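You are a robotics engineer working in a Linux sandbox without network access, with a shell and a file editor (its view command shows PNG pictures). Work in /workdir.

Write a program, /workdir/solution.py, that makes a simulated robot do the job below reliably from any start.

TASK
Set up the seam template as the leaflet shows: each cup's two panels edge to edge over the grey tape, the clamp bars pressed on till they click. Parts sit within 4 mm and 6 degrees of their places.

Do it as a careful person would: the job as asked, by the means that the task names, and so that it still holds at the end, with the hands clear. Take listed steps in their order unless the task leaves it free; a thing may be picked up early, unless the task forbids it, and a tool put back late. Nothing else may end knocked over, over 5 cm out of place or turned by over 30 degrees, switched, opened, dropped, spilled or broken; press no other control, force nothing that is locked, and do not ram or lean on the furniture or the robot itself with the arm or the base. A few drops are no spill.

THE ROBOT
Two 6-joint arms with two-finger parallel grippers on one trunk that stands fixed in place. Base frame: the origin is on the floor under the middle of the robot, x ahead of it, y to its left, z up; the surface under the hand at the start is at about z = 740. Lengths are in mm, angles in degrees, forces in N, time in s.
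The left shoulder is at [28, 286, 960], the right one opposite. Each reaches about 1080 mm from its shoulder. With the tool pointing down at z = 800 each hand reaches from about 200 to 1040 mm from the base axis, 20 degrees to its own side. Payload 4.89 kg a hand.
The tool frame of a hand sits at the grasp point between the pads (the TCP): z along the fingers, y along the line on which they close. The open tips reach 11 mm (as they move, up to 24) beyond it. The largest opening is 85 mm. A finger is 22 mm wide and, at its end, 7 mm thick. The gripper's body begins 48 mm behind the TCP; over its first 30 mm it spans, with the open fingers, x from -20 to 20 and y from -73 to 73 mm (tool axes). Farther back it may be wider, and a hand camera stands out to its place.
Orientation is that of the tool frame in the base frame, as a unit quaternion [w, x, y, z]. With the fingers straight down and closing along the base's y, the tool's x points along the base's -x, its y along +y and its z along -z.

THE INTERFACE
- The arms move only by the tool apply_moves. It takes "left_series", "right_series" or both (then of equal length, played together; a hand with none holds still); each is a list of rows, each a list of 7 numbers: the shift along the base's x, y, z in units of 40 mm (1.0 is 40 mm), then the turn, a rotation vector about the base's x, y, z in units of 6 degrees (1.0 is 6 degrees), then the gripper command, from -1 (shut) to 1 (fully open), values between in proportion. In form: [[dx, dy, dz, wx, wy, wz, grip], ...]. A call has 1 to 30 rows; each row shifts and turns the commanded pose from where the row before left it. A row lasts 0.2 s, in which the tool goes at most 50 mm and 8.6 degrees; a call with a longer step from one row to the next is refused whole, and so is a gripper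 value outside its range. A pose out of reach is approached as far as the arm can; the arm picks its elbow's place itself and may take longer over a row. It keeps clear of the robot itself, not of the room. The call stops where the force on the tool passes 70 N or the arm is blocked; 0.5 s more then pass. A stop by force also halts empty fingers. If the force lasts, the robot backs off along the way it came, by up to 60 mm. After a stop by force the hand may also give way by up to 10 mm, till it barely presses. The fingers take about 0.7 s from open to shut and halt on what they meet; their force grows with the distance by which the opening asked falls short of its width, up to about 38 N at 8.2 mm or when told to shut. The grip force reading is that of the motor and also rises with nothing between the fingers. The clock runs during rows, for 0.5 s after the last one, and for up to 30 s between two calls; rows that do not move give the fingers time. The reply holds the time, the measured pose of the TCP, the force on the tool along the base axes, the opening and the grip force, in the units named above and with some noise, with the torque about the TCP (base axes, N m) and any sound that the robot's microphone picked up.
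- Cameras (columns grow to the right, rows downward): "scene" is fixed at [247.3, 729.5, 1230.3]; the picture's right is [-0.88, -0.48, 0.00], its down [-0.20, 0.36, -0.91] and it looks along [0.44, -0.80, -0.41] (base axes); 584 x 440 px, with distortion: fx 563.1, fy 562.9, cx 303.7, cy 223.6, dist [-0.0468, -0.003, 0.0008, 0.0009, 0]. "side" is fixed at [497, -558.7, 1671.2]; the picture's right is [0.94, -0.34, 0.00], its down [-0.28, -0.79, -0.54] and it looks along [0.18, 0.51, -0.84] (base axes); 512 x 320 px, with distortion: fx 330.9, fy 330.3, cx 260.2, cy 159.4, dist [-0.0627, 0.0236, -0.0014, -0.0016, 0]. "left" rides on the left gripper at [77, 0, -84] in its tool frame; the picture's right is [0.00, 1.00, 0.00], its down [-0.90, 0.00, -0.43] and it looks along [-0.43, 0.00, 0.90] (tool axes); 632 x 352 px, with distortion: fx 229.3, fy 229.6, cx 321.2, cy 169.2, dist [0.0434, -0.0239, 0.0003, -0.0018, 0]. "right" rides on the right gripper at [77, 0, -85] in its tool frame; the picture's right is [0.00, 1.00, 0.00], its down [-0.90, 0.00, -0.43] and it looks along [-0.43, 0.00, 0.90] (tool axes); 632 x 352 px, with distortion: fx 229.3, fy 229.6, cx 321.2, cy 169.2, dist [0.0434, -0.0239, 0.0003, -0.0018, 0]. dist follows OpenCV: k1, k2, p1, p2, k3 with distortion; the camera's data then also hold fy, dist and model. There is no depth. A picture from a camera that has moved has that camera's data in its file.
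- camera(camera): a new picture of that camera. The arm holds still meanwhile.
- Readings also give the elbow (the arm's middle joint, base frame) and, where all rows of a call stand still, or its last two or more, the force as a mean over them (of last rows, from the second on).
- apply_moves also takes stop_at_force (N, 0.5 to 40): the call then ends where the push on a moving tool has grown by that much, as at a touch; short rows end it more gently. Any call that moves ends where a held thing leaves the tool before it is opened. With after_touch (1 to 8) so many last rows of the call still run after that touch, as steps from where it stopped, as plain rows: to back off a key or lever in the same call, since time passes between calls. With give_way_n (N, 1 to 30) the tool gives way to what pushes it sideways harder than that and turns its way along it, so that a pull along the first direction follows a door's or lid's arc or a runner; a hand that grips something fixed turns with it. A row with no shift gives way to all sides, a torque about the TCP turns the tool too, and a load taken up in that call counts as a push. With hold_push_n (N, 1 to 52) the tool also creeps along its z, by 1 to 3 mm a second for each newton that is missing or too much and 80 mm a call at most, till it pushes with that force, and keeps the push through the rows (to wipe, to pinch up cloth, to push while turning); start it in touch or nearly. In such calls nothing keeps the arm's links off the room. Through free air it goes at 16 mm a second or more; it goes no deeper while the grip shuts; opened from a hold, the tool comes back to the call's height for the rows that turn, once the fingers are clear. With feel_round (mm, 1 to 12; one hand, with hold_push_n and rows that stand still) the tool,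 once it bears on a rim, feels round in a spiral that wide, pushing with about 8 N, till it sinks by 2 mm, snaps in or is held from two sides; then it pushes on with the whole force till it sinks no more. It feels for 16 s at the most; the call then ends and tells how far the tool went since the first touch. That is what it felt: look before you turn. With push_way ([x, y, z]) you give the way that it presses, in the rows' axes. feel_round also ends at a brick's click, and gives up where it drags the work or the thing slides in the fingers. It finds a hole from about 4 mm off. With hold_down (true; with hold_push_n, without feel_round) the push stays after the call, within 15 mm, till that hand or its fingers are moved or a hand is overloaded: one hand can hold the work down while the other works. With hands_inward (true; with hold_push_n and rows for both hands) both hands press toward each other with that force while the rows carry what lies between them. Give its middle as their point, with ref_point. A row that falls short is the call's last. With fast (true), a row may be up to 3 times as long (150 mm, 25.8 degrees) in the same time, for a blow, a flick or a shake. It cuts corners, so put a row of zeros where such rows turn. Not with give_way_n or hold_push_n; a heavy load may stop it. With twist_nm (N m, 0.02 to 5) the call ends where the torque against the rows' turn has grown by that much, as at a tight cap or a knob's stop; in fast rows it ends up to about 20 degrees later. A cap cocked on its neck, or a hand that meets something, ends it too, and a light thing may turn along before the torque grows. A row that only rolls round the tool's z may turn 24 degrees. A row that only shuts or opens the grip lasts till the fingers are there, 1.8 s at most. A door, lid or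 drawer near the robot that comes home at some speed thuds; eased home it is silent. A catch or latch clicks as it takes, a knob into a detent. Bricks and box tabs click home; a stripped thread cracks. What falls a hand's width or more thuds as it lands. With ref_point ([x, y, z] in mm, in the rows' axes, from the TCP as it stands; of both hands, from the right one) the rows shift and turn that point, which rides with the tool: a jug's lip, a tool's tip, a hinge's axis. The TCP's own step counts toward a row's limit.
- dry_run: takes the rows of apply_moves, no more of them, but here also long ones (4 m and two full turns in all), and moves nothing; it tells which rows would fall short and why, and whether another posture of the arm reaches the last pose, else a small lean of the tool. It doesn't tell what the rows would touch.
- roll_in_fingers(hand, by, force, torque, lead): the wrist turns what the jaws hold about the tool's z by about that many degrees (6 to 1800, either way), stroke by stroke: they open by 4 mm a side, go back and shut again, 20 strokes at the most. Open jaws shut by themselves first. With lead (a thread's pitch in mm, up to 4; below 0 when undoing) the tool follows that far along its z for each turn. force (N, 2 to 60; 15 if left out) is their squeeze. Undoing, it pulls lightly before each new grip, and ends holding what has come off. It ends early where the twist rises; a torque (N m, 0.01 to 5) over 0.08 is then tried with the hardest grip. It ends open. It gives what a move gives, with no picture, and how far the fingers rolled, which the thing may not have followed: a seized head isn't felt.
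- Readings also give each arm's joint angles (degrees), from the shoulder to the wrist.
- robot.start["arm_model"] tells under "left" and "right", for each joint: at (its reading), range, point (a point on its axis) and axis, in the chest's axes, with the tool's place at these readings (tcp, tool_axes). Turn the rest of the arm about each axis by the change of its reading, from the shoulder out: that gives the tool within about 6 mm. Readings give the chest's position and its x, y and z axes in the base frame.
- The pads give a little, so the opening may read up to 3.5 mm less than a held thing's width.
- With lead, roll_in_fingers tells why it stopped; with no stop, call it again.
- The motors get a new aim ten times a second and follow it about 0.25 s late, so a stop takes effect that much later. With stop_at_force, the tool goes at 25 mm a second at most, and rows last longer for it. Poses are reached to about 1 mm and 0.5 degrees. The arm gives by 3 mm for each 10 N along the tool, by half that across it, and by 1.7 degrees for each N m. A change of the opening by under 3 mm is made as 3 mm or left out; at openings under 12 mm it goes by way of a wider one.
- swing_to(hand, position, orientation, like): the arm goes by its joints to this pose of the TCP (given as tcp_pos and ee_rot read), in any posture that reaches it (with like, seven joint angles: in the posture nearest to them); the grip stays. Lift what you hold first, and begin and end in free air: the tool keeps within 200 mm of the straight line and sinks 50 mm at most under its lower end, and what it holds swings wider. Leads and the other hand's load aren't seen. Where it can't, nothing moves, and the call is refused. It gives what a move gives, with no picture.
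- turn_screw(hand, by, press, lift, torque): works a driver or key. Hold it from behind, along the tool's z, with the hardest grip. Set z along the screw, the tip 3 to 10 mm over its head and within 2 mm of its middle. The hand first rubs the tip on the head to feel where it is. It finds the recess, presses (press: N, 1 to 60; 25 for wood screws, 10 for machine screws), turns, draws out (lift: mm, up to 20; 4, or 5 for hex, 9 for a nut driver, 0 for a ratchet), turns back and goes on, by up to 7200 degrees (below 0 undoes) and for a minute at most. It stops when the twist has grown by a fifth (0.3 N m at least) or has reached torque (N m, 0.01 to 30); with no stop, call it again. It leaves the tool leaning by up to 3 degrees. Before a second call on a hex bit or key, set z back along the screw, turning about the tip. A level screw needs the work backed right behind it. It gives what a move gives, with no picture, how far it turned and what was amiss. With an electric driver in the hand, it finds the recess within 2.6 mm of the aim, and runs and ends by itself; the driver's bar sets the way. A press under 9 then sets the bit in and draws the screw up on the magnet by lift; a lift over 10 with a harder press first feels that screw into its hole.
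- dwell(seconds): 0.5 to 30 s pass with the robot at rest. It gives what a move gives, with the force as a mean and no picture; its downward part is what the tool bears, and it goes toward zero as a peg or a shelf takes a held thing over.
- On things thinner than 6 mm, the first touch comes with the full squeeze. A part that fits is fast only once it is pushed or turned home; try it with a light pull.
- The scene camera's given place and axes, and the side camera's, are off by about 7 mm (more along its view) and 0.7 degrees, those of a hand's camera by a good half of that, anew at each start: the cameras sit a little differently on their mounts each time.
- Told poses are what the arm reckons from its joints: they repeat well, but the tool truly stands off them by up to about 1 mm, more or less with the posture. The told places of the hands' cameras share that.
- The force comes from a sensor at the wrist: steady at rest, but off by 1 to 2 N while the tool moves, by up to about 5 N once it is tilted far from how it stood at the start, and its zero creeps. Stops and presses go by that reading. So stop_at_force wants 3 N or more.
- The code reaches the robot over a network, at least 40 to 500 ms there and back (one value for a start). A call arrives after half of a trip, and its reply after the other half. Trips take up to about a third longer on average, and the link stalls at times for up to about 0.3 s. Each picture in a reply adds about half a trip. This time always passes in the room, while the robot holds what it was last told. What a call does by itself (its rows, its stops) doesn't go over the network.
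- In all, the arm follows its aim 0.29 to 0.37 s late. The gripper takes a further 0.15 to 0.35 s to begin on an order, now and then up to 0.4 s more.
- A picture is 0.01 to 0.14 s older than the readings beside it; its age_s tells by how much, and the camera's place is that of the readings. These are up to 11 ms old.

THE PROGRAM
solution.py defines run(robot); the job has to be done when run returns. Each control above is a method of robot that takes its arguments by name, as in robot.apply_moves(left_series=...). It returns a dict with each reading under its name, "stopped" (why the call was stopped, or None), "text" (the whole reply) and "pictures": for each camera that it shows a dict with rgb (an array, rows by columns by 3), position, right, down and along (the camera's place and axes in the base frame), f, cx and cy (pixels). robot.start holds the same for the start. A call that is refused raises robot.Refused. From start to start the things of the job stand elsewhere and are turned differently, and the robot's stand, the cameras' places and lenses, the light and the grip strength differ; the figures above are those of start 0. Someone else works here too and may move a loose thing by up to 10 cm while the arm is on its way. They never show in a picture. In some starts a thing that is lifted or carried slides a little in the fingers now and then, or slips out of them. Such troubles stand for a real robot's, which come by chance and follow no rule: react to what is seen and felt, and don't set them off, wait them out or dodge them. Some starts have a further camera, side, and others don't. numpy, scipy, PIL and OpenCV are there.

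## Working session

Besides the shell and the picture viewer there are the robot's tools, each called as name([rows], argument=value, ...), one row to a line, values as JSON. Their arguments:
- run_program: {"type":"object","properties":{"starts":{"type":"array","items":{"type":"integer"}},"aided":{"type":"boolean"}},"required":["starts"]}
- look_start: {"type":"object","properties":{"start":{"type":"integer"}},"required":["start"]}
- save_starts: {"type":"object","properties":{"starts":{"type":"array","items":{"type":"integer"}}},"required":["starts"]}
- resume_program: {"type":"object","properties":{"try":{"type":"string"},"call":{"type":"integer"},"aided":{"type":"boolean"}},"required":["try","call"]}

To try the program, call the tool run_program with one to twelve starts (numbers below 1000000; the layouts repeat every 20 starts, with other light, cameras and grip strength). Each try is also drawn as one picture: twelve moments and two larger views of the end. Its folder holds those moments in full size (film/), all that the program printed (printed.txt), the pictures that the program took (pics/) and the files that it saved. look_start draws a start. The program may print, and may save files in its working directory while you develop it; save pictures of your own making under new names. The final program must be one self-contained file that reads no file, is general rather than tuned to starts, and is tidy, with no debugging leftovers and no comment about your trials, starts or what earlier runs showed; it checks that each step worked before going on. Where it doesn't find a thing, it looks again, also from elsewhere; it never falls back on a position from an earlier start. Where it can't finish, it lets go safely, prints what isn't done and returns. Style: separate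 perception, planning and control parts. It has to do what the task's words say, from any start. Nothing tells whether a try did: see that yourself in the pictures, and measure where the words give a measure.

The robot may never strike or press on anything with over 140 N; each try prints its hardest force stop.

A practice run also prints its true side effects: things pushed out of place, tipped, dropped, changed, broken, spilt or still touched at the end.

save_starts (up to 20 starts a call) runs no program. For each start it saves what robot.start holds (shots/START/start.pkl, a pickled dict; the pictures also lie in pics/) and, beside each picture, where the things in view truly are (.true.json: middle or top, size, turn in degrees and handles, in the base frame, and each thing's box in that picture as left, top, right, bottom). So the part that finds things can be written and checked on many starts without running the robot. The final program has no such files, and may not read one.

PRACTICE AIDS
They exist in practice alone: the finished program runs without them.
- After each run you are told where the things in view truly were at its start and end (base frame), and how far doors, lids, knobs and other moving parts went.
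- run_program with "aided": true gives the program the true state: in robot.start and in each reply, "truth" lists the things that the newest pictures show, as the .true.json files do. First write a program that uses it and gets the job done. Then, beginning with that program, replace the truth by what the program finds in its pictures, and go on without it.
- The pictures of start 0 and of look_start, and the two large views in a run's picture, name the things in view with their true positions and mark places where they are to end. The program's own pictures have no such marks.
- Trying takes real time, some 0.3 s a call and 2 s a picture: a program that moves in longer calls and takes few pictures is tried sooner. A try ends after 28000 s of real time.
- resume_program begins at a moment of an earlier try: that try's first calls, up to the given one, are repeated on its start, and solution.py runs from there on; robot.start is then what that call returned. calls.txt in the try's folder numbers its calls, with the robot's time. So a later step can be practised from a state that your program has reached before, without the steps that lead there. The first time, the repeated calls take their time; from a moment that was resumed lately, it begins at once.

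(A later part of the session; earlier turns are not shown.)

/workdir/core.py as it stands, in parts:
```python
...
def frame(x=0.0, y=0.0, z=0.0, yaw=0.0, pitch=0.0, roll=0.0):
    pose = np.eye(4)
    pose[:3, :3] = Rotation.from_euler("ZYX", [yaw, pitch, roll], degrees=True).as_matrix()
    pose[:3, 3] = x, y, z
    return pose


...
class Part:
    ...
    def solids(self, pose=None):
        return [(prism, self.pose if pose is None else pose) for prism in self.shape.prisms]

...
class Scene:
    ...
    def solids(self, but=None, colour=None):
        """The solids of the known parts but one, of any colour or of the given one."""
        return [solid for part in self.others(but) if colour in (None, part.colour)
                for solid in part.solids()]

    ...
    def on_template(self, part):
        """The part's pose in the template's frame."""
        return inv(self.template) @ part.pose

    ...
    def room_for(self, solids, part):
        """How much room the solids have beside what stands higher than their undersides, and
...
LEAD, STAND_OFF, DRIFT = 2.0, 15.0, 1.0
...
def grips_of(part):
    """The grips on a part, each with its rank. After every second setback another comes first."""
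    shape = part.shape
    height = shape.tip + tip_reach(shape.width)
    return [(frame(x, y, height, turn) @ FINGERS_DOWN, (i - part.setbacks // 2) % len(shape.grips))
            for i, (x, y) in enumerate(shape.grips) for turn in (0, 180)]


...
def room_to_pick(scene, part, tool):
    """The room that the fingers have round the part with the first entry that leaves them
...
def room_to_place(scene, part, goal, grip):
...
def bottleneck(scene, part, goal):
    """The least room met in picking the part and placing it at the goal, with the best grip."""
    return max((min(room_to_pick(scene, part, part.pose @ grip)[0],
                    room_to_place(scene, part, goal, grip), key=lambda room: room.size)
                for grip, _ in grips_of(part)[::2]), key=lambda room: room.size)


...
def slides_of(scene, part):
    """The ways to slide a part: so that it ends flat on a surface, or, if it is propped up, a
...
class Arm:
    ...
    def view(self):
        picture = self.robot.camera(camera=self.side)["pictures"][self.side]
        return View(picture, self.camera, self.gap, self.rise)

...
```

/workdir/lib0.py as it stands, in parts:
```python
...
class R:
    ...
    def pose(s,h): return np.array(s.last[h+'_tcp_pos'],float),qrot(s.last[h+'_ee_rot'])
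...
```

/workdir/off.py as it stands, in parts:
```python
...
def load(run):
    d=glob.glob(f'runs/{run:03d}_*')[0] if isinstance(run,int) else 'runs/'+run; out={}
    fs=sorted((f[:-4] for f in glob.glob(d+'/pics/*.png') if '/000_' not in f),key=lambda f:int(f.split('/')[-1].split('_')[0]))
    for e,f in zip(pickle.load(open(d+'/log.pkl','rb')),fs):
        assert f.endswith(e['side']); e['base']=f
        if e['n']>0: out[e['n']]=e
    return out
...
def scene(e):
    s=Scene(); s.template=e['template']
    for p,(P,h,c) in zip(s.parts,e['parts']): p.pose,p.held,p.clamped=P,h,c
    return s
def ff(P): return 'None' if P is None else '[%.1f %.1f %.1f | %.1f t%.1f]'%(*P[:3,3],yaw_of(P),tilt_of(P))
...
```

run_program(starts=[84,85,86,87,88,89,90,91], aided=true)

```text
start 84: the program ran to its end; ended at 762 s after 374 calls; force stops 0; side effects: none; picture: runs/032_start84/film.png
truly, at the start (base frame, mm): wide cup panel middle [695.0, 275.0, 758.0], turned -90.0 degrees; slim cup panel middle [695.0, -365.0, 758.0], turned -90.0 degrees; wide cup panel middle [695.0, 375.0, 758.0], turned -90.0 degrees; slim cup panel middle [540.0, -315.0, 758.0], turned -90.0 degrees; wide cup panel middle [540.0, 325.0, 758.0], turned -90.0 degrees; slim cup panel middle [695.0, -265.0, 758.0], turned -90.0 degrees; clamp bar middle [562.0, 110.0, 757.0], turned 0.0 degrees; clamp bar middle [562.0, -100.0, 757.0], turned 0.0 degrees; clamp bar middle [520.0, 110.0, 757.0], turned 0.0 degrees; clamp bar middle [525.0, -126.0, 757.0], turned -177.0 degrees; clamp bar middle [478.0, 110.0, 757.0], turned 0.0 degrees; clamp bar middle [478.0, -100.0, 757.0], turned 0.0 degrees; seam template middle [685.0, 5.0, 759.0], turned -90.0 degrees; seam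 template board middle [620.0, 5.0, 748.0], turned -90.0 degrees; seam template leaflet middle [935.0, -14.0, 873.0], turned -80.0 degrees
truly, at the end (base frame, mm): wide cup panel middle [685.0, 164.0, 758.0], turned -90.0 degrees; slim cup panel middle [685.0, 116.0, 758.0], turned -90.0 degrees; wide cup panel middle [686.0, 34.0, 758.0], turned -90.0 degrees; slim cup panel middle [686.0, -14.0, 758.0], turned -90.0 degrees; wide cup panel middle [686.0, -98.0, 758.0], turned -90.0 degrees; slim cup panel middle [685.0, -145.0, 758.0], turned -90.0 degrees; clamp bar middle [685.0, 27.0, 771.0], turned -90.0 degrees; clamp bar middle [685.0, -103.0, 771.0], turned 90.0 degrees; clamp bar middle [685.0, 113.0, 771.0], turned 90.0 degrees; clamp bar middle [685.0, -17.0, 771.0], turned -90.0 degrees; clamp bar middle [685.0, 157.0, 771.0], turned 90.0 degrees; clamp bar middle [685.0, -147.0, 771.0], turned -90.0 degrees
1 The template is set up.
drops 5
calls 374 pictures 72 robot s 762.1 real s 639 cpu 54

start 85: the program ran to its end; ended at 857 s after 431 calls; force stops 0; side effects: none; picture: runs/032_start85/film.png
truly, at the start (base frame, mm): wide cup panel middle [795.0, 275.0, 758.0], turned -90.0 degrees; slim cup panel middle [795.0, -365.0, 758.0], turned -90.0 degrees; wide cup panel middle [795.0, 375.0, 758.0], turned -90.0 degrees; slim cup panel middle [640.0, -315.0, 758.0], turned -90.0 degrees; wide cup panel middle [640.0, 325.0, 758.0], turned -90.0 degrees; slim cup panel middle [795.0, -265.0, 758.0], turned -90.0 degrees; clamp bar middle [655.0, 80.0, 757.0], turned -178.0 degrees; clamp bar middle [662.0, -100.0, 757.0], turned 0.0 degrees; clamp bar middle [620.0, 110.0, 757.0], turned 0.0 degrees;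 clamp bar middle [620.0, -100.0, 757.0], turned 0.0 degrees; clamp bar middle [578.0, 110.0, 757.0], turned 0.0 degrees; clamp bar middle [586.0, -74.0, 757.0], turned 0.0 degrees; seam template board middle [720.0, 5.0, 748.0], turned -90.0 degrees; seam template middle [785.0, 5.0, 759.0], turned -90.0 degrees
truly, at the end (base frame, mm): wide cup panel middle [784.0, 162.0, 758.0], turned -90.0 degrees; slim cup panel middle [786.0, 115.0, 758.0], turned -90.0 degrees; wide cup panel middle [786.0, 33.0, 758.0], turned -90.0 degrees; slim cup panel middle [786.0, -15.0, 758.0], turned -90.0 degrees; wide cup panel middle [786.0, -97.0, 758.0], turned -90.0 degrees; slim cup panel middle [785.0, -145.0, 758.0], turned -90.0 degrees; clamp bar middle [785.0, 27.0, 771.0], turned -90.0 degrees; clamp bar middle [785.0, -147.0, 771.0], turned -90.0 degrees; clamp bar middle [785.0, 113.0, 771.0], turned 90.0 degrees; clamp bar middle [785.0, -103.0, 771.0], turned 90.0 degrees; clamp bar middle [785.0, 157.0, 771.0], turned -90.0 degrees; clamp bar middle [785.0, -17.0, 771.0], turned 90.0 degrees
1 The template is set up.
drops 6
calls 431 pictures 86 robot s 856.5 real s 686 cpu 57

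start 86: the program ran to its end; ended at 1180 s after 538 calls; force stops 0; side effects: none; picture: runs/032_start86/film.png
truly, at the start (base frame, mm): wide cup panel middle [795.0, 325.0, 758.0], turned -90.0 degrees; slim cup panel middle [795.0, -315.0, 758.0], turned -90.0 degrees; wide cup panel middle [795.0, 425.0, 758.0], turned -90.0 degrees; slim cup panel middle [640.0, -265.0, 758.0], turned -90.0 degrees; wide cup panel middle [640.0, 375.0, 758.0], turned -90.0 degrees; slim cup panel middle [795.0, -215.0, 758.0], turned -90.0 degrees; clamp bar middle [662.0, 160.0, 757.0], turned 0.0 degrees; clamp bar middle [662.0, -50.0, 757.0], turned 0.0 degrees; clamp bar middle [623.0, 213.0, 757.0], turned -174.0 degrees; clamp bar middle [620.0, -50.0, 757.0], turned 0.0 degrees; clamp bar middle [578.0, 160.0, 757.0], turned 0.0 degrees; clamp bar middle [578.0, -50.0, 757.0], turned 0.0 degrees; seam template board middle [720.0, 55.0, 748.0], turned -90.0 degrees; seam template middle [785.0, 55.0, 759.0], turned -90.0 degrees; seam template leaflet middle [1034.0, 167.0, 873.0], turned -81.0 degrees
truly, at the end (base frame, mm): wide cup panel middle [784.0, 213.0, 758.0], turned -90.0 degrees; slim cup panel middle [786.0, 165.0, 758.0], turned -90.0 degrees; wide cup panel middle [786.0, 82.0, 758.0], turned -90.0 degrees; slim cup panel middle [785.0, 34.0, 758.0], turned -90.0 degrees; wide cup panel middle [786.0, -48.0, 758.0], turned -90.0 degrees; slim cup panel middle [785.0, -96.0, 758.0], turned -90.0 degrees; clamp bar middle [785.0, 77.0, 771.0], turned 90.0 degrees; clamp bar middle [785.0, -97.0, 771.0], turned 90.0 degrees; clamp bar middle [785.0, 163.0, 771.0], turned -90.0 degrees; clamp bar middle [785.0,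 -53.0, 771.0], turned -90.0 degrees; clamp bar middle [785.0, 207.0, 771.0], turned 90.0 degrees; clamp bar middle [785.0, 33.0, 771.0], turned 90.0 degrees
1 Trying again: the fingers did not close on the beige wide panel.
1 Trying again: the push was blocked.
1 Trying again: the fingers did not close on the pink wide panel.
1 The template is set up.
drops 6
calls 538 pictures 118 robot s 1179.8 real s 824 cpu 71

start 87: the program ran to its end; ended at 1044 s after 538 calls; force stops 0; side effects: none; picture: runs/032_start87/film.png
truly, at the start (base frame, mm): wide cup panel middle [745.0, 325.0, 758.0], turned -90.0 degrees; slim cup panel middle [745.0, -315.0, 758.0], turned -90.0 degrees; wide cup panel middle [745.0, 425.0, 758.0], turned -90.0 degrees; slim cup panel middle [590.0, -265.0, 758.0], turned -90.0 degrees; wide cup panel middle [590.0, 375.0, 758.0], turned -90.0 degrees; slim cup panel middle [745.0, -215.0, 758.0], turned -90.0 degrees; clamp bar middle [613.0, -25.0, 757.0], turned 2.0 degrees; clamp bar middle [493.0, -1.0, 749.0], turned 176.0 degrees; clamp bar middle [580.0, 244.0, 757.0], turned -174.0 degrees; clamp bar middle [570.0, -50.0, 757.0], turned 0.0 degrees; clamp bar middle [521.0, 179.0, 757.0], turned 173.0 degrees; clamp bar middle [558.0, -183.0, 757.0], turned 90.0 degrees; seam template board middle [670.0, 55.0, 748.0], turned -90.0 degrees; seam template middle [735.0, 55.0, 759.0], turned -90.0 degrees; seam template leaflet middle [979.0, 93.0, 873.0], turned -92.0 degrees
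truly, at the end (base frame, mm): wide cup panel middle [734.0, 210.0, 758.0], turned -90.0 degrees; slim cup panel middle [742.0, -169.0, 750.0], turned -86.0 degrees; wide cup panel middle [735.0, 82.0, 758.0], turned -90.0 degrees; slim cup panel middle [735.0, 34.0, 758.0], turned -90.0 degrees; wide cup panel middle [735.0, -47.0, 758.0], turned -89.0 degrees; slim cup panel middle [736.0, -95.0, 758.0], turned -89.0 degrees; clamp bar middle [613.0, -25.0, 757.0], turned 2.0 degrees; clamp bar middle [611.0, -216.0, 757.0], turned 108.0 degrees; clamp bar middle [735.0, 33.0, 771.0], turned -90.0 degrees; clamp bar middle [735.0, -97.0, 771.0], turned -90.0 degrees; clamp bar middle [735.0, 77.0, 771.0], turned 90.0 degrees; clamp bar middle [735.0, -53.0, 771.0], turned 90.0 degrees; seam template board middle [670.0, 55.0, 748.0], turned -90.0 degrees
6 Trying again: there is no way to take the black slim panel to its place.
2 Trying again: the fingers met something on the way to the black slim panel.
1 Not done: laying the black panels, a bar on the black cup, a bar on the black cup.
drops 5
calls 538 pictures 125 robot s 1043.8 real s 751 cpu 85

start 88: the program ran to its end; ended at 1059 s after 528 calls; force stops 0; side effects: none; picture: runs/032_start88/film.png
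truly, at the start (base frame, mm): wide cup panel middle [795.0, 325.0, 758.0], turned -90.0 degrees; slim cup panel middle [795.0, -315.0, 758.0], turned -90.0 degrees; wide cup panel middle [795.0, 425.0, 758.0], turned -90.0 degrees; slim cup panel middle [640.0, -265.0, 758.0], turned -90.0 degrees; wide cup panel middle [640.0, 375.0, 758.0], turned -90.0 degrees; slim cup panel middle [795.0, -215.0, 758.0], turned -90.0 degrees; clamp bar middle [662.0, 160.0, 757.0], turned 0.0 degrees; clamp bar middle [662.0, -50.0, 757.0], turned 0.0 degrees; clamp bar middle [614.0, 298.0, 757.0], turned 100.0 degrees; clamp bar middle [620.0, -50.0, 757.0], turned 0.0 degrees; clamp bar middle [607.0, 157.0, 757.0], turned 9.0 degrees; clamp bar middle [578.0, -50.0, 757.0], turned 0.0 degrees; seam template board middle [720.0, 55.0, 748.0], turned -90.0 degrees; seam template middle [785.0, 55.0, 759.0], turned -90.0 degrees
truly, at the end (base frame, mm): wide cup panel middle [784.0, 213.0, 758.0], turned -89.0 degrees; slim cup panel middle [785.0, 165.0, 758.0], turned -89.0 degrees; wide cup panel middle [785.0, 84.0, 758.0], turned -89.0 degrees; slim cup panel middle [786.0, 35.0, 758.0], turned -90.0 degrees; wide cup panel middle [786.0, -48.0, 758.0], turned -90.0 degrees; slim cup panel middle [785.0, -96.0, 758.0], turned -90.0 degrees; clamp bar middle [785.0, 77.0, 771.0], turned 90.0 degrees; clamp bar middle [785.0, -97.0, 771.0], turned -90.0 degrees; clamp bar middle [785.0, 207.0, 771.0], turned 90.0 degrees; clamp bar middle [785.0, -53.0, 771.0], turned 90.0 degrees; clamp bar middle [785.0, 163.0, 771.0], turned 90.0 degrees; clamp bar middle [785.0, 33.0, 771.0], turned 90.0 degrees
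1 The template is set up.
drops 6
calls 528 pictures 111 robot s 1059.2 real s 764 cpu 67

start 89: the program ran to its end; ended at 1268 s after 548 calls; force stops 0; side effects: none; picture: runs/032_start89/film.png
truly, at the start (base frame, mm): wide cup panel middle [695.0, 275.0, 758.0], turned -90.0 degrees; slim cup panel middle [695.0, -365.0, 758.0], turned -90.0 degrees; wide cup panel middle [695.0, 375.0, 758.0], turned -90.0 degrees; slim cup panel middle [540.0, -315.0, 758.0], turned -90.0 degrees; wide cup panel middle [540.0, 325.0, 758.0], turned -90.0 degrees; slim cup panel middle [695.0, -265.0, 758.0], turned -90.0 degrees; clamp bar middle [562.0, 110.0, 757.0], turned 0.0 degrees; clamp bar middle [562.0, -100.0, 757.0], turned 0.0 degrees; clamp bar middle [520.0, 110.0, 757.0], turned 0.0 degrees; clamp bar middle [520.0, -100.0, 757.0], turned 0.0 degrees; clamp bar middle [478.0, 110.0, 757.0], turned 0.0 degrees; clamp bar middle [478.0, -100.0, 757.0], turned 0.0 degrees; seam template middle [685.0, 5.0, 759.0], turned -90.0 degrees; seam template board middle [620.0, 5.0, 748.0], turned -90.0 degrees; seam template leaflet middle [955.0, 77.0, 873.0], turned -100.0 degrees
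truly, at the end (base frame, mm): wide cup panel middle [684.0, 163.0, 758.0], turned -91.0 degrees; slim cup panel middle [685.0, 115.0, 758.0], turned -91.0 degrees; wide cup panel middle [684.0, 33.0, 758.0], turned -91.0 degrees; slim cup panel middle [683.0, -15.0, 758.0], turned -91.0 degrees; wide cup panel middle [684.0, -97.0, 758.0], turned -90.0 degrees; slim cup panel middle [682.0, -146.0, 758.0], turned -91.0 degrees; clamp bar middle [684.0, 113.0, 771.0], turned 89.0 degrees; clamp bar middle [681.0, -103.0, 771.0], turned 89.0 degrees; clamp bar middle [680.0, -147.0, 771.0], turned 89.0 degrees; clamp bar middle [682.0, -17.0, 771.0], turned 89.0 degrees; clamp bar middle [684.0, 157.0, 771.0], turned 89.0 degrees; clamp bar middle [683.0, 27.0, 771.0], turned 89.0 degrees
1 Trying again: the fingers met something on the way to the pink wide panel.
4 Trying again: the fingers did not close on the pink wide panel.
1 Trying again: the push was blocked.
1 The template is set up.
drops 6
calls 548 pictures 124 robot s 1267.3 real s 909 cpu 64

start 90: the program ran to its end; ended at 984 s after 477 calls; force stops 0; side effects: none; picture: runs/032_start90/film.png
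truly, at the start (base frame, mm): wide cup panel middle [795.0, 275.0, 758.0], turned -90.0 degrees; slim cup panel middle [795.0, -365.0, 758.0], turned -90.0 degrees; wide cup panel middle [795.0, 375.0, 758.0], turned -90.0 degrees; slim cup panel middle [640.0, -315.0, 758.0], turned -90.0 degrees; wide cup panel middle [640.0, 325.0, 758.0], turned -90.0 degrees; slim cup panel middle [795.0, -265.0, 758.0], turned -90.0 degrees; clamp bar middle [662.0, 110.0, 757.0], turned 0.0 degrees; clamp bar middle [662.0, -100.0, 757.0], turned 0.0 degrees; clamp bar middle [620.0, 110.0, 757.0], turned 0.0 degrees; clamp bar middle [620.0, -100.0, 757.0], turned 0.0 degrees; clamp bar middle [578.0, 110.0, 757.0], turned 0.0 degrees; clamp bar middle [578.0, -100.0, 757.0], turned 0.0 degrees; seam template board middle [720.0, 5.0, 748.0], turned -90.0 degrees; seam template middle [785.0, 5.0, 759.0], turned -90.0 degrees
truly, at the end (base frame, mm): wide cup panel middle [785.0, 164.0, 758.0], turned -90.0 degrees; slim cup panel middle [786.0, 115.0, 758.0], turned -90.0 degrees; wide cup panel middle [786.0, 34.0, 758.0], turned -90.0 degrees; slim cup panel middle [785.0, -14.0, 758.0], turned -90.0 degrees; wide cup panel middle [786.0, -98.0, 758.0], turned -90.0 degrees; slim cup panel middle [785.0, -145.0, 758.0], turned -90.0 degrees; clamp bar middle [785.0, -147.0, 771.0], turned -90.0 degrees; clamp bar middle [785.0, -103.0, 771.0], turned -90.0 degrees; clamp bar middle [785.0, 113.0, 771.0], turned 90.0 degrees; clamp bar middle [785.0, -17.0, 771.0], turned 90.0 degrees; clamp bar middle [785.0, 157.0, 771.0], turned 90.0 degrees; clamp bar middle [785.0, 27.0, 771.0], turned 90.0 degrees
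1 The template is set up.
drops 6
calls 477 pictures 97 robot s 983.6 real s 786 cpu 73

start 91: the program ran to its end; ended at 1037 s after 511 calls; force stops 0; side effects: none; picture: runs/032_start91/film.png
truly, at the start (base frame, mm): wide cup panel middle [795.0, 375.0, 758.0], turned -90.0 degrees; slim cup panel middle [795.0, -265.0, 758.0], turned -90.0 degrees; wide cup panel middle [795.0, 475.0, 758.0], turned -90.0 degrees; slim cup panel middle [640.0, -215.0, 758.0], turned -90.0 degrees; wide cup panel middle [640.0, 425.0, 758.0], turned -90.0 degrees; slim cup panel middle [795.0, -165.0, 758.0], turned -90.0 degrees; clamp bar middle [662.0, 210.0, 757.0], turned 0.0 degrees; clamp bar middle [662.0, 0.0, 757.0], turned 0.0 degrees; clamp bar middle [630.0, 299.0, 757.0], turned -2.0 degrees; clamp bar middle [620.0, 0.0, 757.0], turned 0.0 degrees; clamp bar middle [573.0, 241.0, 757.0], turned 173.0 degrees; clamp bar middle [586.0, 0.0, 757.0], turned -4.0 degrees; seam template board middle [720.0, 105.0, 748.0], turned -90.0 degrees; seam template middle [785.0, 105.0, 759.0], turned -90.0 degrees
truly, at the end (base frame, mm): wide cup panel middle [784.0, 263.0, 758.0], turned -90.0 degrees; slim cup panel middle [785.0, 215.0, 758.0], turned -90.0 degrees; wide cup panel middle [785.0, 132.0, 758.0], turned -90.0 degrees; slim cup panel middle [785.0, 84.0, 758.0], turned -90.0 degrees; wide cup panel middle [786.0, 1.0, 758.0], turned -90.0 degrees; slim cup panel middle [784.0, -47.0, 758.0], turned -90.0 degrees; clamp bar middle [785.0, 257.0, 771.0], turned 90.0 degrees; clamp bar middle [785.0, -47.0, 771.0], turned 90.0 degrees; clamp bar middle [785.0, 127.0, 771.0], turned -90.0 degrees; clamp bar middle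 [785.0, -3.0, 771.0], turned 90.0 degrees; clamp bar middle [785.0, 213.0, 771.0], turned 90.0 degrees; clamp bar middle [785.0, 83.0, 771.0], turned -90.0 degrees; seam template board middle [720.0, 105.0, 748.0], turned -90.0 degrees
1 Trying again: the push was blocked.
1 Trying again: the beige slim panel met something over its place.
1 The template is set up.
drops 6
calls 511 pictures 104 robot s 1037.4 real s 761 cpu 62
```

```bash
cd /workdir && grep -n "DROP\|DRAG\|Trying\|locate black slim" runs/032_start87/trace.txt | sed 's/clamp bar/bar/; s/ panel//; s/\[[0-9. -]*| [0-9. t-]*\] on T/onT/' | cut -c1-150 | head -70; sed -n '/^def grips_of/,/^# ---- Judging/p' core.py
```

```text
92:    locate black slim 1 onT [8.7 -349.6 -0.0 | -0.3 t0.0] sup 0.99/116 err [-1.1  0.1  0.5] yaw 0.0 tilt 0
99:  DROP black slim share 0.32 at [5.7 -202.9 27.1 | -0.0 t0.3]
102:Trying again: the black slim has left the fingers.
156:    locate black slim 1 onT [4.6 -203.6 -8.0 | 3.4 t0.0] sup 0.99/116 err [-1.6  0.2  0.5] yaw -0.4 tilt 0
159:    locate black slim 2 onT [4.5 -203.7 -8.0 | 3.4 t0.0] sup 0.98/230 err [-1.6  0.2  0.5] yaw -0.4 tilt 0
162:Trying again: there is no way to take the black slim to its place.
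189:    locate black slim 1 onT [4.6 -203.7 -8.0 | 3.4 t0.0] sup 0.98/116 err [-1.6  0.   0.5] yaw -0.4 tilt 0
192:    locate black slim 2 onT [4.6 -203.5 -8.0 | 3.4 t0.0] sup 0.99/228 err [-1.6  0.2  0.5] yaw -0.4 tilt 0
195:Trying again: there is no way to take the black slim to its place.
221:    locate black slim 1 onT [4.4 -203.5 -8.0 | 3.4 t0.0] sup 0.99/116 err [-2.2  0.1  0.5] yaw -0.4 tilt 0
224:    locate black slim 2 onT [4.8 -203.5 -8.0 | 3.4 t0.0] sup 0.96/215 err [-1.8  0.2  0.5] yaw -0.4 tilt 0
228:Trying again: the fingers met something on the way to the black slim.
256:    locate black slim 1 onT [4.4 -203.5 -8.0 | 3.4 t0.0] sup 0.97/116 err [-1.9  0.2  0.5] yaw -0.4 tilt 0
259:    locate black slim 2 onT [4.6 -203.5 -8.0 | 3.4 t0.0] sup 0.99/229 err [-1.7  0.2  0.5] yaw -0.4 tilt 0
262:Trying again: there is no way to take the black slim to its place.
289:    locate black slim 1 onT [4.6 -203.7 -8.0 | 3.4 t0.0] sup 0.99/116 err [-1.7  0.2  0.5] yaw -0.4 tilt 0
292:    locate black slim 2 onT [4.5 -203.7 -8.0 | 3.4 t0.0] sup 0.99/231 err [-1.8  0.2  0.5] yaw -0.4 tilt 0
295:Trying again: there is no way to take the black slim to its place.
321:    locate black slim 1 onT [4.5 -203.7 -8.0 | 3.4 t0.0] sup 0.99/116 err [-1.8  0.3  0.5] yaw -0.4 tilt 0
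324:    locate black slim 2 onT [4.6 -203.7 -8.0 | 3.4 t0.0] sup 0.98/230 err [-1.7  0.3  0.5] yaw -0.4 tilt 0
327:Trying again: there is no way to take the black slim to its place.
353:    locate black slim 1 onT [4.8 -203.8 -8.0 | 3.3 t0.0] sup 0.99/116 err [-1.7  0.   0.5] yaw -0.5 tilt 0
356:    locate black slim 2 onT [4.8 -203.7 -8.0 | 3.4 t0.0] sup 0.99/219 err [-1.6  0.1  0.5] yaw -0.4 tilt 0
360:Trying again: the fingers met something on the way to the black slim.
388:    locate black slim 1 onT [4.4 -203.5 -8.0 | 3.4 t0.0] sup 0.97/116 err [-1.8  0.3  0.5] yaw -0.4 tilt 0
391:    locate black slim 2 onT [4.6 -203.5 -8.0 | 3.4 t0.0] sup 0.98/229 err [-1.7  0.3  0.5] yaw -0.4 tilt 0
394:Trying again: there is no way to take the black slim to its place.
447:  DROP beige slim share 0.37 at [-91.1 -193.3 26.6 | -0.2 t0.6]
450:Trying again: the beige slim has left the fingers.
467:    locate black slim 1 onT [4.4 -203.6 -8.0 | 3.4 t0.0] sup 0.97/97 err [-2.   0.   0.5] yaw -0.4 tilt 0
470:    locate black slim 2 onT [4.5 -203.6 -8.0 | 3.5 t0.0] sup 0.98/192 err [-1.9  0.   0.5] yaw -0.3 tilt 0
689:  DROP bar share 0.65 at [-85.3 -117.3 30.9 | 30.6 t0.2]
692:Trying again: the bar has left the fingers.
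756:  DRAG drag bar [-91.7 -112.7 19.3 | -108.5 t127.0] goal [-80.3 -116.6 3.4 | -108.5 t0.0] got [-102.3 -111.4 -8.0 | 89.0 t0.0]
774:  DRAG push bar [-102.3 -111.4 -8.0 | 89.0 t0.0] goal [-102.7 -136.4 -8.0 | 89.0 t0.0] got [-102.7 -137.0 -8.0 | 88.9 t0.0]
790:  DROP bar share 0.73 at [-119.8 -239.8 30.5 | 23.9 t0.2]
793:Trying again: the bar has left the fingers.
819:  DROP bar share 0.83 at [-28.4 -144.0 31.2 | 15.2 t0.3]
822:Trying again: the bar has left the fingers.
835:    locate black slim 1 onT [4.5 -203.6 -8.0 | 3.5 t0.0] sup 1.00/103 err [-1.9  0.2  0.5] yaw -0.4 tilt 0
838:    locate black slim 2 onT [4.5 -203.6 -8.0 | 3.5 t0.0] sup 1.00/206 err [-1.8  0.2  0.5] yaw -0.3 tilt 0
878:  DRAG drag bar [-28.8 -154.5 13.3 | 21.4 t102.6] goal [-33.3 -143.4 -0.6 | 21.4 t0.0] got [-30.8 -152.8 5.0 | 15.4 t0.0]
def grips_of(part):
    """The grips on a part, each with its rank. After every second setback another comes first."""
    shape = part.shape
    height = shape.tip + tip_reach(shape.width)
    return [(frame(x, y, height, turn) @ FINGERS_DOWN, (i - part.setbacks // 2) % len(shape.grips))
            for i, (x, y) in enumerate(shape.grips) for turn in (0, 180)]


def room_wanted(part):
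    return ROOMS_WANTED[part.setbacks % len(ROOMS_WANTED)]


def room_to_pick(scene, part, tool):
    """The room that the fingers have round the part with the first entry that leaves them
    enough (else with the best), and that entry. The tips sink as they close, so the open
    fingers are taken to reach that deep. A narrow or shallow entry counts as tight."""
    options = []
    for entry in ENTRIES:
        opening = part.shape.width + entry.margin
        play = min(entry.margin / 2 - abs(entry.aside), 8 - 2.3 * entry.short)
        depth = tip_reach(part.shape.width) - tip_reach(opening) - entry.short
        fingers = fingers_at(tool @ frame(y=entry.aside, z=depth), opening)
        room = scene.room_for(fingers[:4], part)
        options.append((room._replace(size=min(room.size, play)), entry))
        if room.size >= max(play / 2, LEAST_ROOM):
            return options[-1]
    return max(options, key=lambda option: option[0].size)


def room_to_place(scene, part, goal, grip):
    pose = scene.template @ goal
    solids = fingers_at(pose @ grip, part.shape.width + RELEASE_MARGIN)[:4]
    if part.shape is BAR:
        return min(scene.room_for(solids, part), scene.room_for(part.solids(pose)[1:], part),
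                   key=lambda room: room.size)
    return scene.room_for(solids + part.solids(pose), part)


def bottleneck(scene, part, goal):
    """The least room met in picking the part and placing it at the goal, with the best grip."""
    return max((min(room_to_pick(scene, part, part.pose @ grip)[0],
                    room_to_place(scene, part, goal, grip), key=lambda room: room.size)
                for grip, _ in grips_of(part)[::2]), key=lambda room: room.size)


def plan_direct(scene, arms, part, start, goal):
    """The best way for one hand to take the part from the start to the goal, or None."""
    goals = [goal, goal @ frame(yaw=180)] if part.shape is BAR else [goal]
    plans = []
    for (grip, rank), goal in product(grips_of(part), goals):
        pick, place = start @ grip, scene.template @ goal @ grip
        able = [arm for arm in arms if can_reach(arm, pick) and can_reach(arm, place)]
        if not able:
            continue
        room, entry = room_to_pick(scene, part, pick)
        if (room.size < room_wanted(part)
                or room_to_place(scene, part, goal, grip).size < LEAST_ROOM):
            continue
        cost = (30 * rank + 100 * entry.short - 40 * min(room.size, 5)
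                + 0.3 * norm(pick[:3, 3] - place[:3, 3])
                + 0.3 * (abs(heading_of(pick)) + abs(heading_of(place))))
        for arm in able:
            effort = (reach_of(arm, pick) + reach_of(arm, place)
                      + 0.1 * abs(heading_of(pick) - heading_of(arm.pose)))
            plans.append(Plan(cost + effort, arm, grip, entry, goal))
    return min(plans, key=lambda plan: plan.cost, default=None)


def free_spots(scene, part, near):
    """Goals where the part can be set down for a while, those next to the given one first."""
    spots = list(product(range(-205, 80, 15), range(-385, 386, 35), [BOARD.top], (90, -90, 0)))
    if part.shape is not BAR:
        spots += product([0], range(-130, 131, 13), [PLATE.top], (0, 90, -90))
    spots.sort(key=lambda spot: norm(spot[:2] - near[:2, 3]) + abs(spot[3]))
    for spot in (frame(*numbers) for numbers in spots):
        on_board = BOARD.plan_distance(part.corners(spot)).max() < -5
        if on_board and scene.room_for(part.solids(scene.template @ spot), part).size > 14:
            yield spot


def plan_transfer(scene, arms, part, goal):
    """The next carry toward the goal: straight there, else to a spot from which that works."""
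    plan = plan_direct(scene, arms, part, part.pose, goal)
    if plan is not None or bottleneck(scene, part, goal).size < room_wanted(part):
        return plan
    for spot in free_spots(scene, part, goal):
        plan = plan_direct(scene, arms, part, part.pose, spot)
        if plan and plan_direct(scene, arms, part, scene.template @ spot, goal):
            return plan
    return None


# ---- Clearing the way -----------------------------------------------------------------


def pusher_for(scene, part, shift):
    """The tool's pose behind the part (behind a bar's rib) from which the shut fingers can push
    it by this shift in the base frame, or None."""
    prism = part.shape.prisms[-1]
    ahead = frame(*part.middle(), np.degrees(np.arctan2(shift[1], shift[0])))
    points = carry(inv(ahead) @ part.pose, prism.points)
    for turn, depth, width in ((0, FINGER_WIDTH / 2, FINGER_THICKNESS),
                               (90, FINGER_THICKNESS, FINGER_WIDTH / 2)):
        x, _, z = points[np.abs(points[:, 1]) < width].T
        height = z[x < x.min() + 3].min() + 0.35 * (prism.top - prism.bottom)
        tip = ahead @ frame(x.min() - depth - PUSH_RUN_UP, 0, height, turn)
        tool = tool_over(tip, tip_reach(0), heading_along(tip))
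        fingers = [solid for share in (0, 0.5, 1)
                   for solid in fingers_at(frame(*share * shift) @ tool, 0)[:4]]
        if scene.room_for(fingers, part).size > 1.5:
            return tool
    return None


def dragger_at(part, spot):
    return tool_over(frame(*spot), tip_reach(0), heading_along(part.pose))


def slides_of(scene, part):
    """The ways to slide a part: so that it ends flat on a surface, or, if it is propped up, a
    little way along its slope. A bar goes lengthwise only, so that it can't tip over. A push is
    surer than a drag, which takes only a panel along, and a propped one not far."""
    start = scene.on_template(part)
    if part.shape is BAR:
        ways = product((25, 50, 75, 100), (yaw_of(start), yaw_of(start) + 180))
    else:
        ways = product((8, STAND_OFF, 25, 40, 60, 90, 120), (-90, 90, 180, 0, -135, 135, -45, 45))

    def room_at(pose):
        return scene.room_for(part.solids(scene.template @ pose), part).size

    propped = tilt_of(start) > 3
    least = min(room_at(start) - (3.0 if propped else 1.0), 1.0)
    for distance, heading in ways:
        way = carry(frame(yaw=heading), (distance, 0, 0))
        goal = frame(*way[:2], max(0.0, -way @ start[:3, 2] / start[2, 2])) @ start
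        if (any(np.cos(np.radians(heading - stuck)) > 0.9 for stuck in part.stuck)
                or min(room_at(goal), room_at((start + goal) / 2)) <= least):
            continue
        shift = scene.template[:3, :3] @ way
        level, beyond = (scene.surface_under(part.middle() + share * shift) for share in (1, 1.25))
        if level == beyond and room_at(levelled(goal, level)) > max(least, -1.0):
            goal = levelled(goal, level)
        elif not propped or distance > 25:
            continue
        pusher = pusher_for(scene, part, shift)
        if pusher is not None:
            yield Clearing(part, goal, "push", pusher)
        elif part.shape is not BAR and (distance <= STAND_OFF or not propped):
            yield Clearing(part, goal, "drag", dragger_at(part, part.top()))


def righting_of(scene, bar):
    """A bar on its side stands up when its upper edge is drawn away from its rib, near an end."""
    edge = np.copysign(8, bar.pose[2, 1])
    spots = sorted((carry(bar.pose, (x, edge, 2)) for x in (-66, 66)), key=lambda spot: spot[2])
    away = -bar.pose[:3, 2] * (1, 1, 0)
    goal = levelled(frame(*12 * away / norm(away)) @ bar.pose, bar.corners()[:, 2].min())
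    return Clearing(bar, inv(scene.template) @ goal, "drag",
                    dragger_at(bar, spots[len(bar.stuck) % 2]))


def plan_clearing(scene, arms, part, goal):
    """The least slide of the part, or slide or carry of what hems it in, that gets it past that;
    else the one that helps the most, or None."""
    present, culprit = bottleneck(scene, part, goal)
    movable = [thing for thing in (part, culprit) if thing is not None and not thing.clamped]
    for thing in movable:
        if thing.shape is BAR and tilt_of(thing.pose) > TOPPLED:
            return righting_of(scene, thing)
    options = [option for thing in movable for option in slides_of(scene, thing)]
    if culprit in movable:
        options += [Clearing(culprit, spot, "carry", None)
                    for spot in islice(free_spots(scene, culprit, scene.on_template(culprit)), 12)
                    if plan_direct(scene, arms, culprit, culprit.pose, spot)]

    def effort(option):
        distance = round(norm(option.goal[:2, 3] - scene.on_template(option.part)[:2, 3]))
        return {"push": distance, "drag": 1.5 * distance, "carry": 45}[option.means]

    helpful = []
    for option in sorted(options, key=effort):
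        kept, option.part.pose = option.part.pose, scene.template @ option.goal
        room = bottleneck(scene, part, goal)
        option.part.pose = kept
        if room.size >= GOOD_ROOM:
            return option
        if room.size > present + 1 or room.culprit not in (culprit, None):
            helpful.append((room.size, option))
    return max(helpful, key=lambda rated: rated[0], default=(None, None))[1]


# ---- Judging the work -----------------------------------------------------------------
```

```bash
cd /workdir && sed -n '217,228p;356,360p' runs/032_start87/trace.txt | cut -c1-170; sed -n '/^PUSH_RUN_UP/,/^def tool_over/p' core.py; cat > r5.py <<'EOF'
from off import *
L=load('032_start87'); ns=[n for n in L if 85<n<135]
e=next(L[n] for n in sorted(L) if L[n]['parts'][1][0] is not None and abs(L[n]['parts'][1][0][2,3]-748)<1 and n>105)
print(e['n'],e['base']); s=scene(e); p=s.parts[1]; print(ff(s.on_template(p)))
goal=frame(y=130)@frame(-DRIFT,-STAND_OFF)
for g,r in grips_of(p)[::2]: print('pick',room_to_pick(s,p,p.pose@g),'place',room_to_place(s,p,goal,g).size)
print('now',bottleneck(s,p,goal).size, 'room at', s.room_for(p.solids(),p).size)
for o in slides_of(s,p):
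    k=p.pose; p.pose=s.template@o.goal; print(o.means,ff(o.goal),round(bottleneck(s,p,goal).size,1)); p.pose=k
v=view(e); cv2.imwrite('tmp/a.png',cv2.resize(v.picture['rgb'][:,:,::-1],None,fx=1.5,fy=1.5))
EOF
python r5.py
```

```text
> examine black slim panel
  #119 263s r n5 g- [740.3, -169.1, 815.5] F [0.1, -0.5, 0.1] gap 51.2   
  #120 picture right
    update 0.1s template [733.5 55.1 756.0 | 0.2 t0.0]
    locate black slim panel 1 [738.5 -148.4 748.0 | 3.6 t0.0] on T [4.4 -203.5 -8.0 | 3.4 t0.0] sup 0.99/116 err [-2.2  0.1  0.5] yaw -0.4 tilt 0
  #121 266s r n5 g- [737.7, -123.8, 844.6] F [0.0, 0.0, -0.3] gap 51.2   
  #122 picture right
    locate black slim panel 2 [738.9 -148.4 748.0 | 3.6 t0.0] on T [4.8 -203.5 -8.0 | 3.4 t0.0] sup 0.96/215 err [-1.8  0.2  0.5] yaw -0.4 tilt 0
  #123 268s r n5 g- [739.9, -168.8, 815.5] F [-0.1, 0.3, 0.0] gap 51.2   
  #124 269s r n4 g- [740.6, -172.2, 805.6] F [-0.5, -0.3, 0.3] gap 51.2   
  #125 272s r n8 g6.0 [740.4, -172.1, 781.5] F [-0.6, -0.1, 1.5] gap 51.2  TOUCH 
Trying again: the fingers met something on the way to the black slim panel.
    locate black slim panel 2 [739.1 -148.4 748.0 | 3.6 t0.0] on T [4.8 -203.7 -8.0 | 3.4 t0.0] sup 0.99/219 err [-1.6  0.1  0.5] yaw -0.4 tilt 0
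  #190 391s r n5 g- [752.9, -167.7, 815.1] F [-0.5, 0.5, 0.1] gap 51.2   
  #191 393s r n4 g- [752.1, -171.9, 805.0] F [0.2, 0.1, 0.2] gap 51.2   
  #192 395s r n8 g6.0 [752.5, -172.0, 781.5] F [-0.4, 0.3, 1.1] gap 51.2  TOUCH 
Trying again: the fingers met something on the way to the black slim panel.
PUSH_RUN_UP = 4.0

# The room that a grip has to offer changes with each setback: after two tight tries the part is
# freed first, and after that a grip is felt for even where there seems to be no room.
LEAST_ROOM, GOOD_ROOM = 0.5, 2.5
ROOMS_WANTED = (LEAST_ROOM, LEAST_ROOM, GOOD_ROOM, -3.0)

# The wide panel is laid a little over the seam's line and the slim one a finger's width off.
# Pushed to its place, the slim one then takes the wide one along, which shuts the seam. The
# shut fingers push flat on a slanted edge, so that the panel also drifts along the seam.
LEAD, STAND_OFF, DRIFT = 2.0, 15.0, 1.0
PUSHER = frame(8, -40, 1.8, -4.8) @ frame(0, 1 - FINGER_THICKNESS, tip_reach(0)) @ FINGERS_DOWN


def tool_over(place, height, yaw=0.0):
106 runs/032_start87/pics/132_right
[4.6 -203.5 -8.0 | 3.4 t0.0]
pick (Room(size=np.float64(-2.031587003315444), culprit=None), Entry(margin=10, aside=-3.5, short=1.8)) place 1.808964577379676
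pick (Room(size=np.float64(-3.7890311081834227), culprit=None), Entry(margin=10, aside=-3.5, short=3.2)) place 1.742353938672899
pick (Room(size=np.float64(-1.8032881393957467), culprit=<core.Part object at 0x7f9eec4b8290>), Entry(margin=10, aside=-3.5, short=1.8)) place 1.5755798380735442
now -1.8032881393957467 room at 4.710895606961117
drag [4.6 -211.5 -8.0 | 3.4 t0.0] -1.8
push [-3.4 -203.5 -8.0 | 3.4 t0.0] -1.8
push [12.6 -203.5 -8.0 | 3.4 t0.0] -1.8
drag [-1.1 -209.2 -8.0 | 3.4 t0.0] -1.8
drag [10.2 -209.2 -8.0 | 3.4 t0.0] -1.8
push [-10.4 -203.5 -8.0 | 3.4 t0.0] -2.0
push [19.6 -203.5 -8.0 | 3.4 t0.0] -2.6
drag [-6.0 -214.1 -8.0 | 3.4 t0.0] -1.8
drag [15.2 -214.1 -8.0 | 3.4 t0.0] -1.8
push [-20.4 -203.5 -8.0 | 3.4 t0.0] -2.4
push [29.6 -203.5 -8.0 | 3.4 t0.0] -2.4
push [-35.4 -203.5 -8.0 | 3.4 t0.0] -1.8
push [44.6 -203.5 -8.0 | 3.4 t0.0] -2.2
push [-55.4 -203.5 -8.0 | 3.4 t0.0] -2.4
push [64.6 -203.5 -8.0 | 3.4 t0.0] -1.9
```

View /workdir/tmp/a.png

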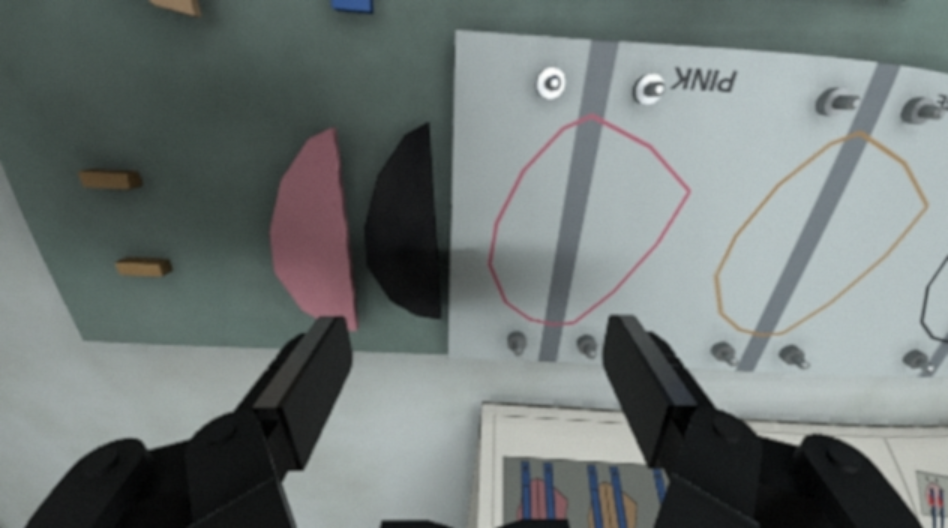

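```bash
cd /workdir && awk '/picture/{p=$1} /update/{t=$4" "$5" "$8; if(t!=o){split(t,a," "); x=substr(a[1],2); if(o==""||(x-ox)^2>0.6||(a[3]-oy)^2>0.04){print p,"template",t; ox=x; oy=a[3]}; o=t}} /DROP|DRAG|Trying|FEEL|FINAL/{print substr($0,1,170)}' runs/032_start89/trace.txt | sed 's/ panel//; s/clamp bar/bar/' | head -70
```

```text
#11 template [685.2 4.8 0.1
#26 template [686.0 4.7 0.0
  DROP black wide share 0.43 at [5.7 193.0 26.5 | 0.1 t0.1]
Trying again: the black wide has left the fingers.
  DRAG push black wide [6.1 194.3 0.9 | 1.9 t9.8] goal [6.1 186.3 2.3 | 1.9 t9.8] got [6.5 186.7 1.2 | 5.1 t10.8]
#83 template [685.0 4.4 0.1
  DROP black slim share 0.33 at [6.2 -196.0 26.4 | -0.2 t0.1]
Trying again: the black slim has left the fingers.
#96 template [685.9 4.5 0.0
  DRAG push black slim [5.9 -197.5 -8.0 | 1.2 t0.0] goal [-114.1 -197.5 -8.0 | 1.2 t0.0] got [-112.4 -195.3 -8.0 | -0.1 t0.0]
  DRAG drag black slim [-112.4 -195.3 -8.0 | -0.1 t0.0] goal [-112.4 -210.3 -8.0 | -0.1 t0.0] got [-111.7 -206.1 -8.0 | 0.0 t0.0]
#128 template [685.1 5.2 0.1
#138 template [685.9 4.5 -0.0
#177 template [684.9 5.6 0.1
#184 template [686.0 5.0 0.0
  DROP pink wide share 0.20 at [-117.7 209.6 26.1 | -0.0 t0.1]
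Trying again: the pink wide has left the fingers.
  DROP pink wide share 0.14 at [-102.1 164.1 26.1 | 0.7 t0.3]
Trying again: the pink wide has left the fingers.
#236 template [685.1 4.9 0.1
Trying again: the fingers met something on the way to the pink wide.
Trying again: the fingers did not close on the pink wide.
#275 template [685.9 4.5 0.0
Trying again: the fingers did not close on the pink wide.
Trying again: the fingers did not close on the pink wide.
Trying again: the fingers did not close on the pink wide.
#338 template [685.1 4.6 0.0
Trying again: the push was blocked.
#388 template [686.2 4.7 -0.0
#392 template [685.4 5.0 0.1
  #407 920s l n2 g- [685.9, 157.4, 796.0] F [1.2, -1.0, 1.7] gap 12.0  stopped in row 2 (left hand): it sank and bears again, or is held from two sides; the commanded pos
  DROP bar share 0.68 at [-52.0 108.2 30.8 | 150.9 t0.3]
Trying again: the bar has left the fingers.
  DROP bar share 0.73 at [-109.0 208.3 30.1 | 169.4 t0.2]
Trying again: the bar has left the fingers.
  #498 1134s r n2 g- [684.6, -18.5, 796.9] F [1.2, 1.9, 0.6] gap 12.0  stopped in row 2 (right hand): it sank and bears again, or is held from two sides; the commanded po
  #536 1240s l n2 g- [670.3, -146.9, 793.3] F [0.1, 0.4, 1.5] gap 12.3  stopped in row 2 (left hand): it sank and bears again, or is held from two sides; the commanded po
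#542 template [682.3 4.9 -0.6
FINAL [('black', [-1.9, -0.7, 0.1], [1.3, 1.0, 0.6]), ('beige', [0.7, 0.4, -0.2], [-0.6, 1.3, -0.3]), ('pink', [1.5, 0.0, 1.0], [-1.2, -0.2, -2.0])]
```

```bash
cd /workdir && ls && cat build.sh && wc -l src/*.py && diff <(cat src_v6/a_models.py src_v6/b_perception.py src_v6/c_planning.py src_v6/d_control.py src_v6/e_job.py) <(cat src/a_models.py src/b_perception.py src/c_planning.py src/d_control.py src/e_job.py)
```

```text
build.sh
cmp.py
core.py
core_old.py
e1.py
e2.py
ed.py
final_v1.py
final_v2.py
lib0.py
m3.py
meas1.py
mont.py
mont2.py
off.py
paneleval.py
perc.py
pics
r1.py
r2.py
r3.py
r4.py
r5.py
resume.py
runs
seameval.py
seams.pkl
seamset.py
seq.py
shots
solution.py
src
src_v1
src_v2
src_v3
src_v4
src_v5
src_v6
start0
t1.py
t10.py
t11.py
t12.py
t13.py
t14.py
t15.py
t16.py
t17.py
t18.py
t19.py
t2.py
t20.py
t21.py
t22.py
t23.py
t24.py
t25.py
t26.py
t27.py
t28.py
t29.py
t3.py
t30.py
t31.py
t32.py
t33.py
t34.py
t35.py
t36.py
t37.py
t4.py
t5.py
t6.py
t7.py
t8.py
t9.py
thr.py
tmp
tr.sh
vis0.py
#!/bin/bash
cd /workdir
cat src/a_models.py src/b_perception.py src/c_planning.py src/d_control.py src/e_job.py > core.py
if [ "$1" = final ]; then cp core.py solution.py; else cat core.py src/z_debug.py > solution.py; fi
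python -c "import solution" && wc -l core.py
  272 src/a_models.py
  672 src/b_perception.py
  330 src/c_planning.py
  215 src/d_control.py
  433 src/e_job.py
  126 src/z_debug.py
 2048 total
291a292,294
> # Edges that are nearer to each other than so many pixels show as one.
> BLUR = 1.3
> 
667c670
< def give_of_edges(view, scene, part, pixels):
---
> def band_round(view, scene, part, pixels):
669,670c672,674
<     beside the plate, so that an edge that shows in such a band may truly lie as far in as the
<     band reaches. Give that distance in pixels, else 0."""
---
>     beside the plate: an edge anywhere in such a band shows at the band's outer border. Give how
>     many pixels the band reaches inward and outward from each pixel (0 outside the bands)."""
>     inward, outward = np.zeros((2, len(pixels)))
672c676
<         return np.zeros(len(pixels))
---
>         return inward, outward
679d682
<     give = np.zeros(len(pixels))
681,683c684,688
<         beyond, half_band = beyond * scale, half_width * scale + 1.3
<         give = np.where(np.abs(beyond) < half_band, beyond + half_band, give)
<     return give
---
>         beyond, half_width = beyond * scale, half_width * scale
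>         within = np.abs(beyond) < half_width + BLUR
>         inward = np.where(within, half_width + BLUR + beyond, inward)
>         outward = np.where(within, np.maximum(half_width - beyond, 0), outward)
>     return inward, outward
702c707,709
<         values, offsets = profiles(view, images[view], pixels, normals, reach)
---
>         spread = band_round(view, scene, part, pixels)[1][:, None] / 2
>         pixels, reach = pixels + normals * spread, reach + spread
>         values, offsets = profiles(view, images[view], pixels, normals, reach.max())
708c715
<         give = give_of_edges(view, scene, part, pixels)
---
>         give = band_round(view, scene, part, pixels)[0]
```

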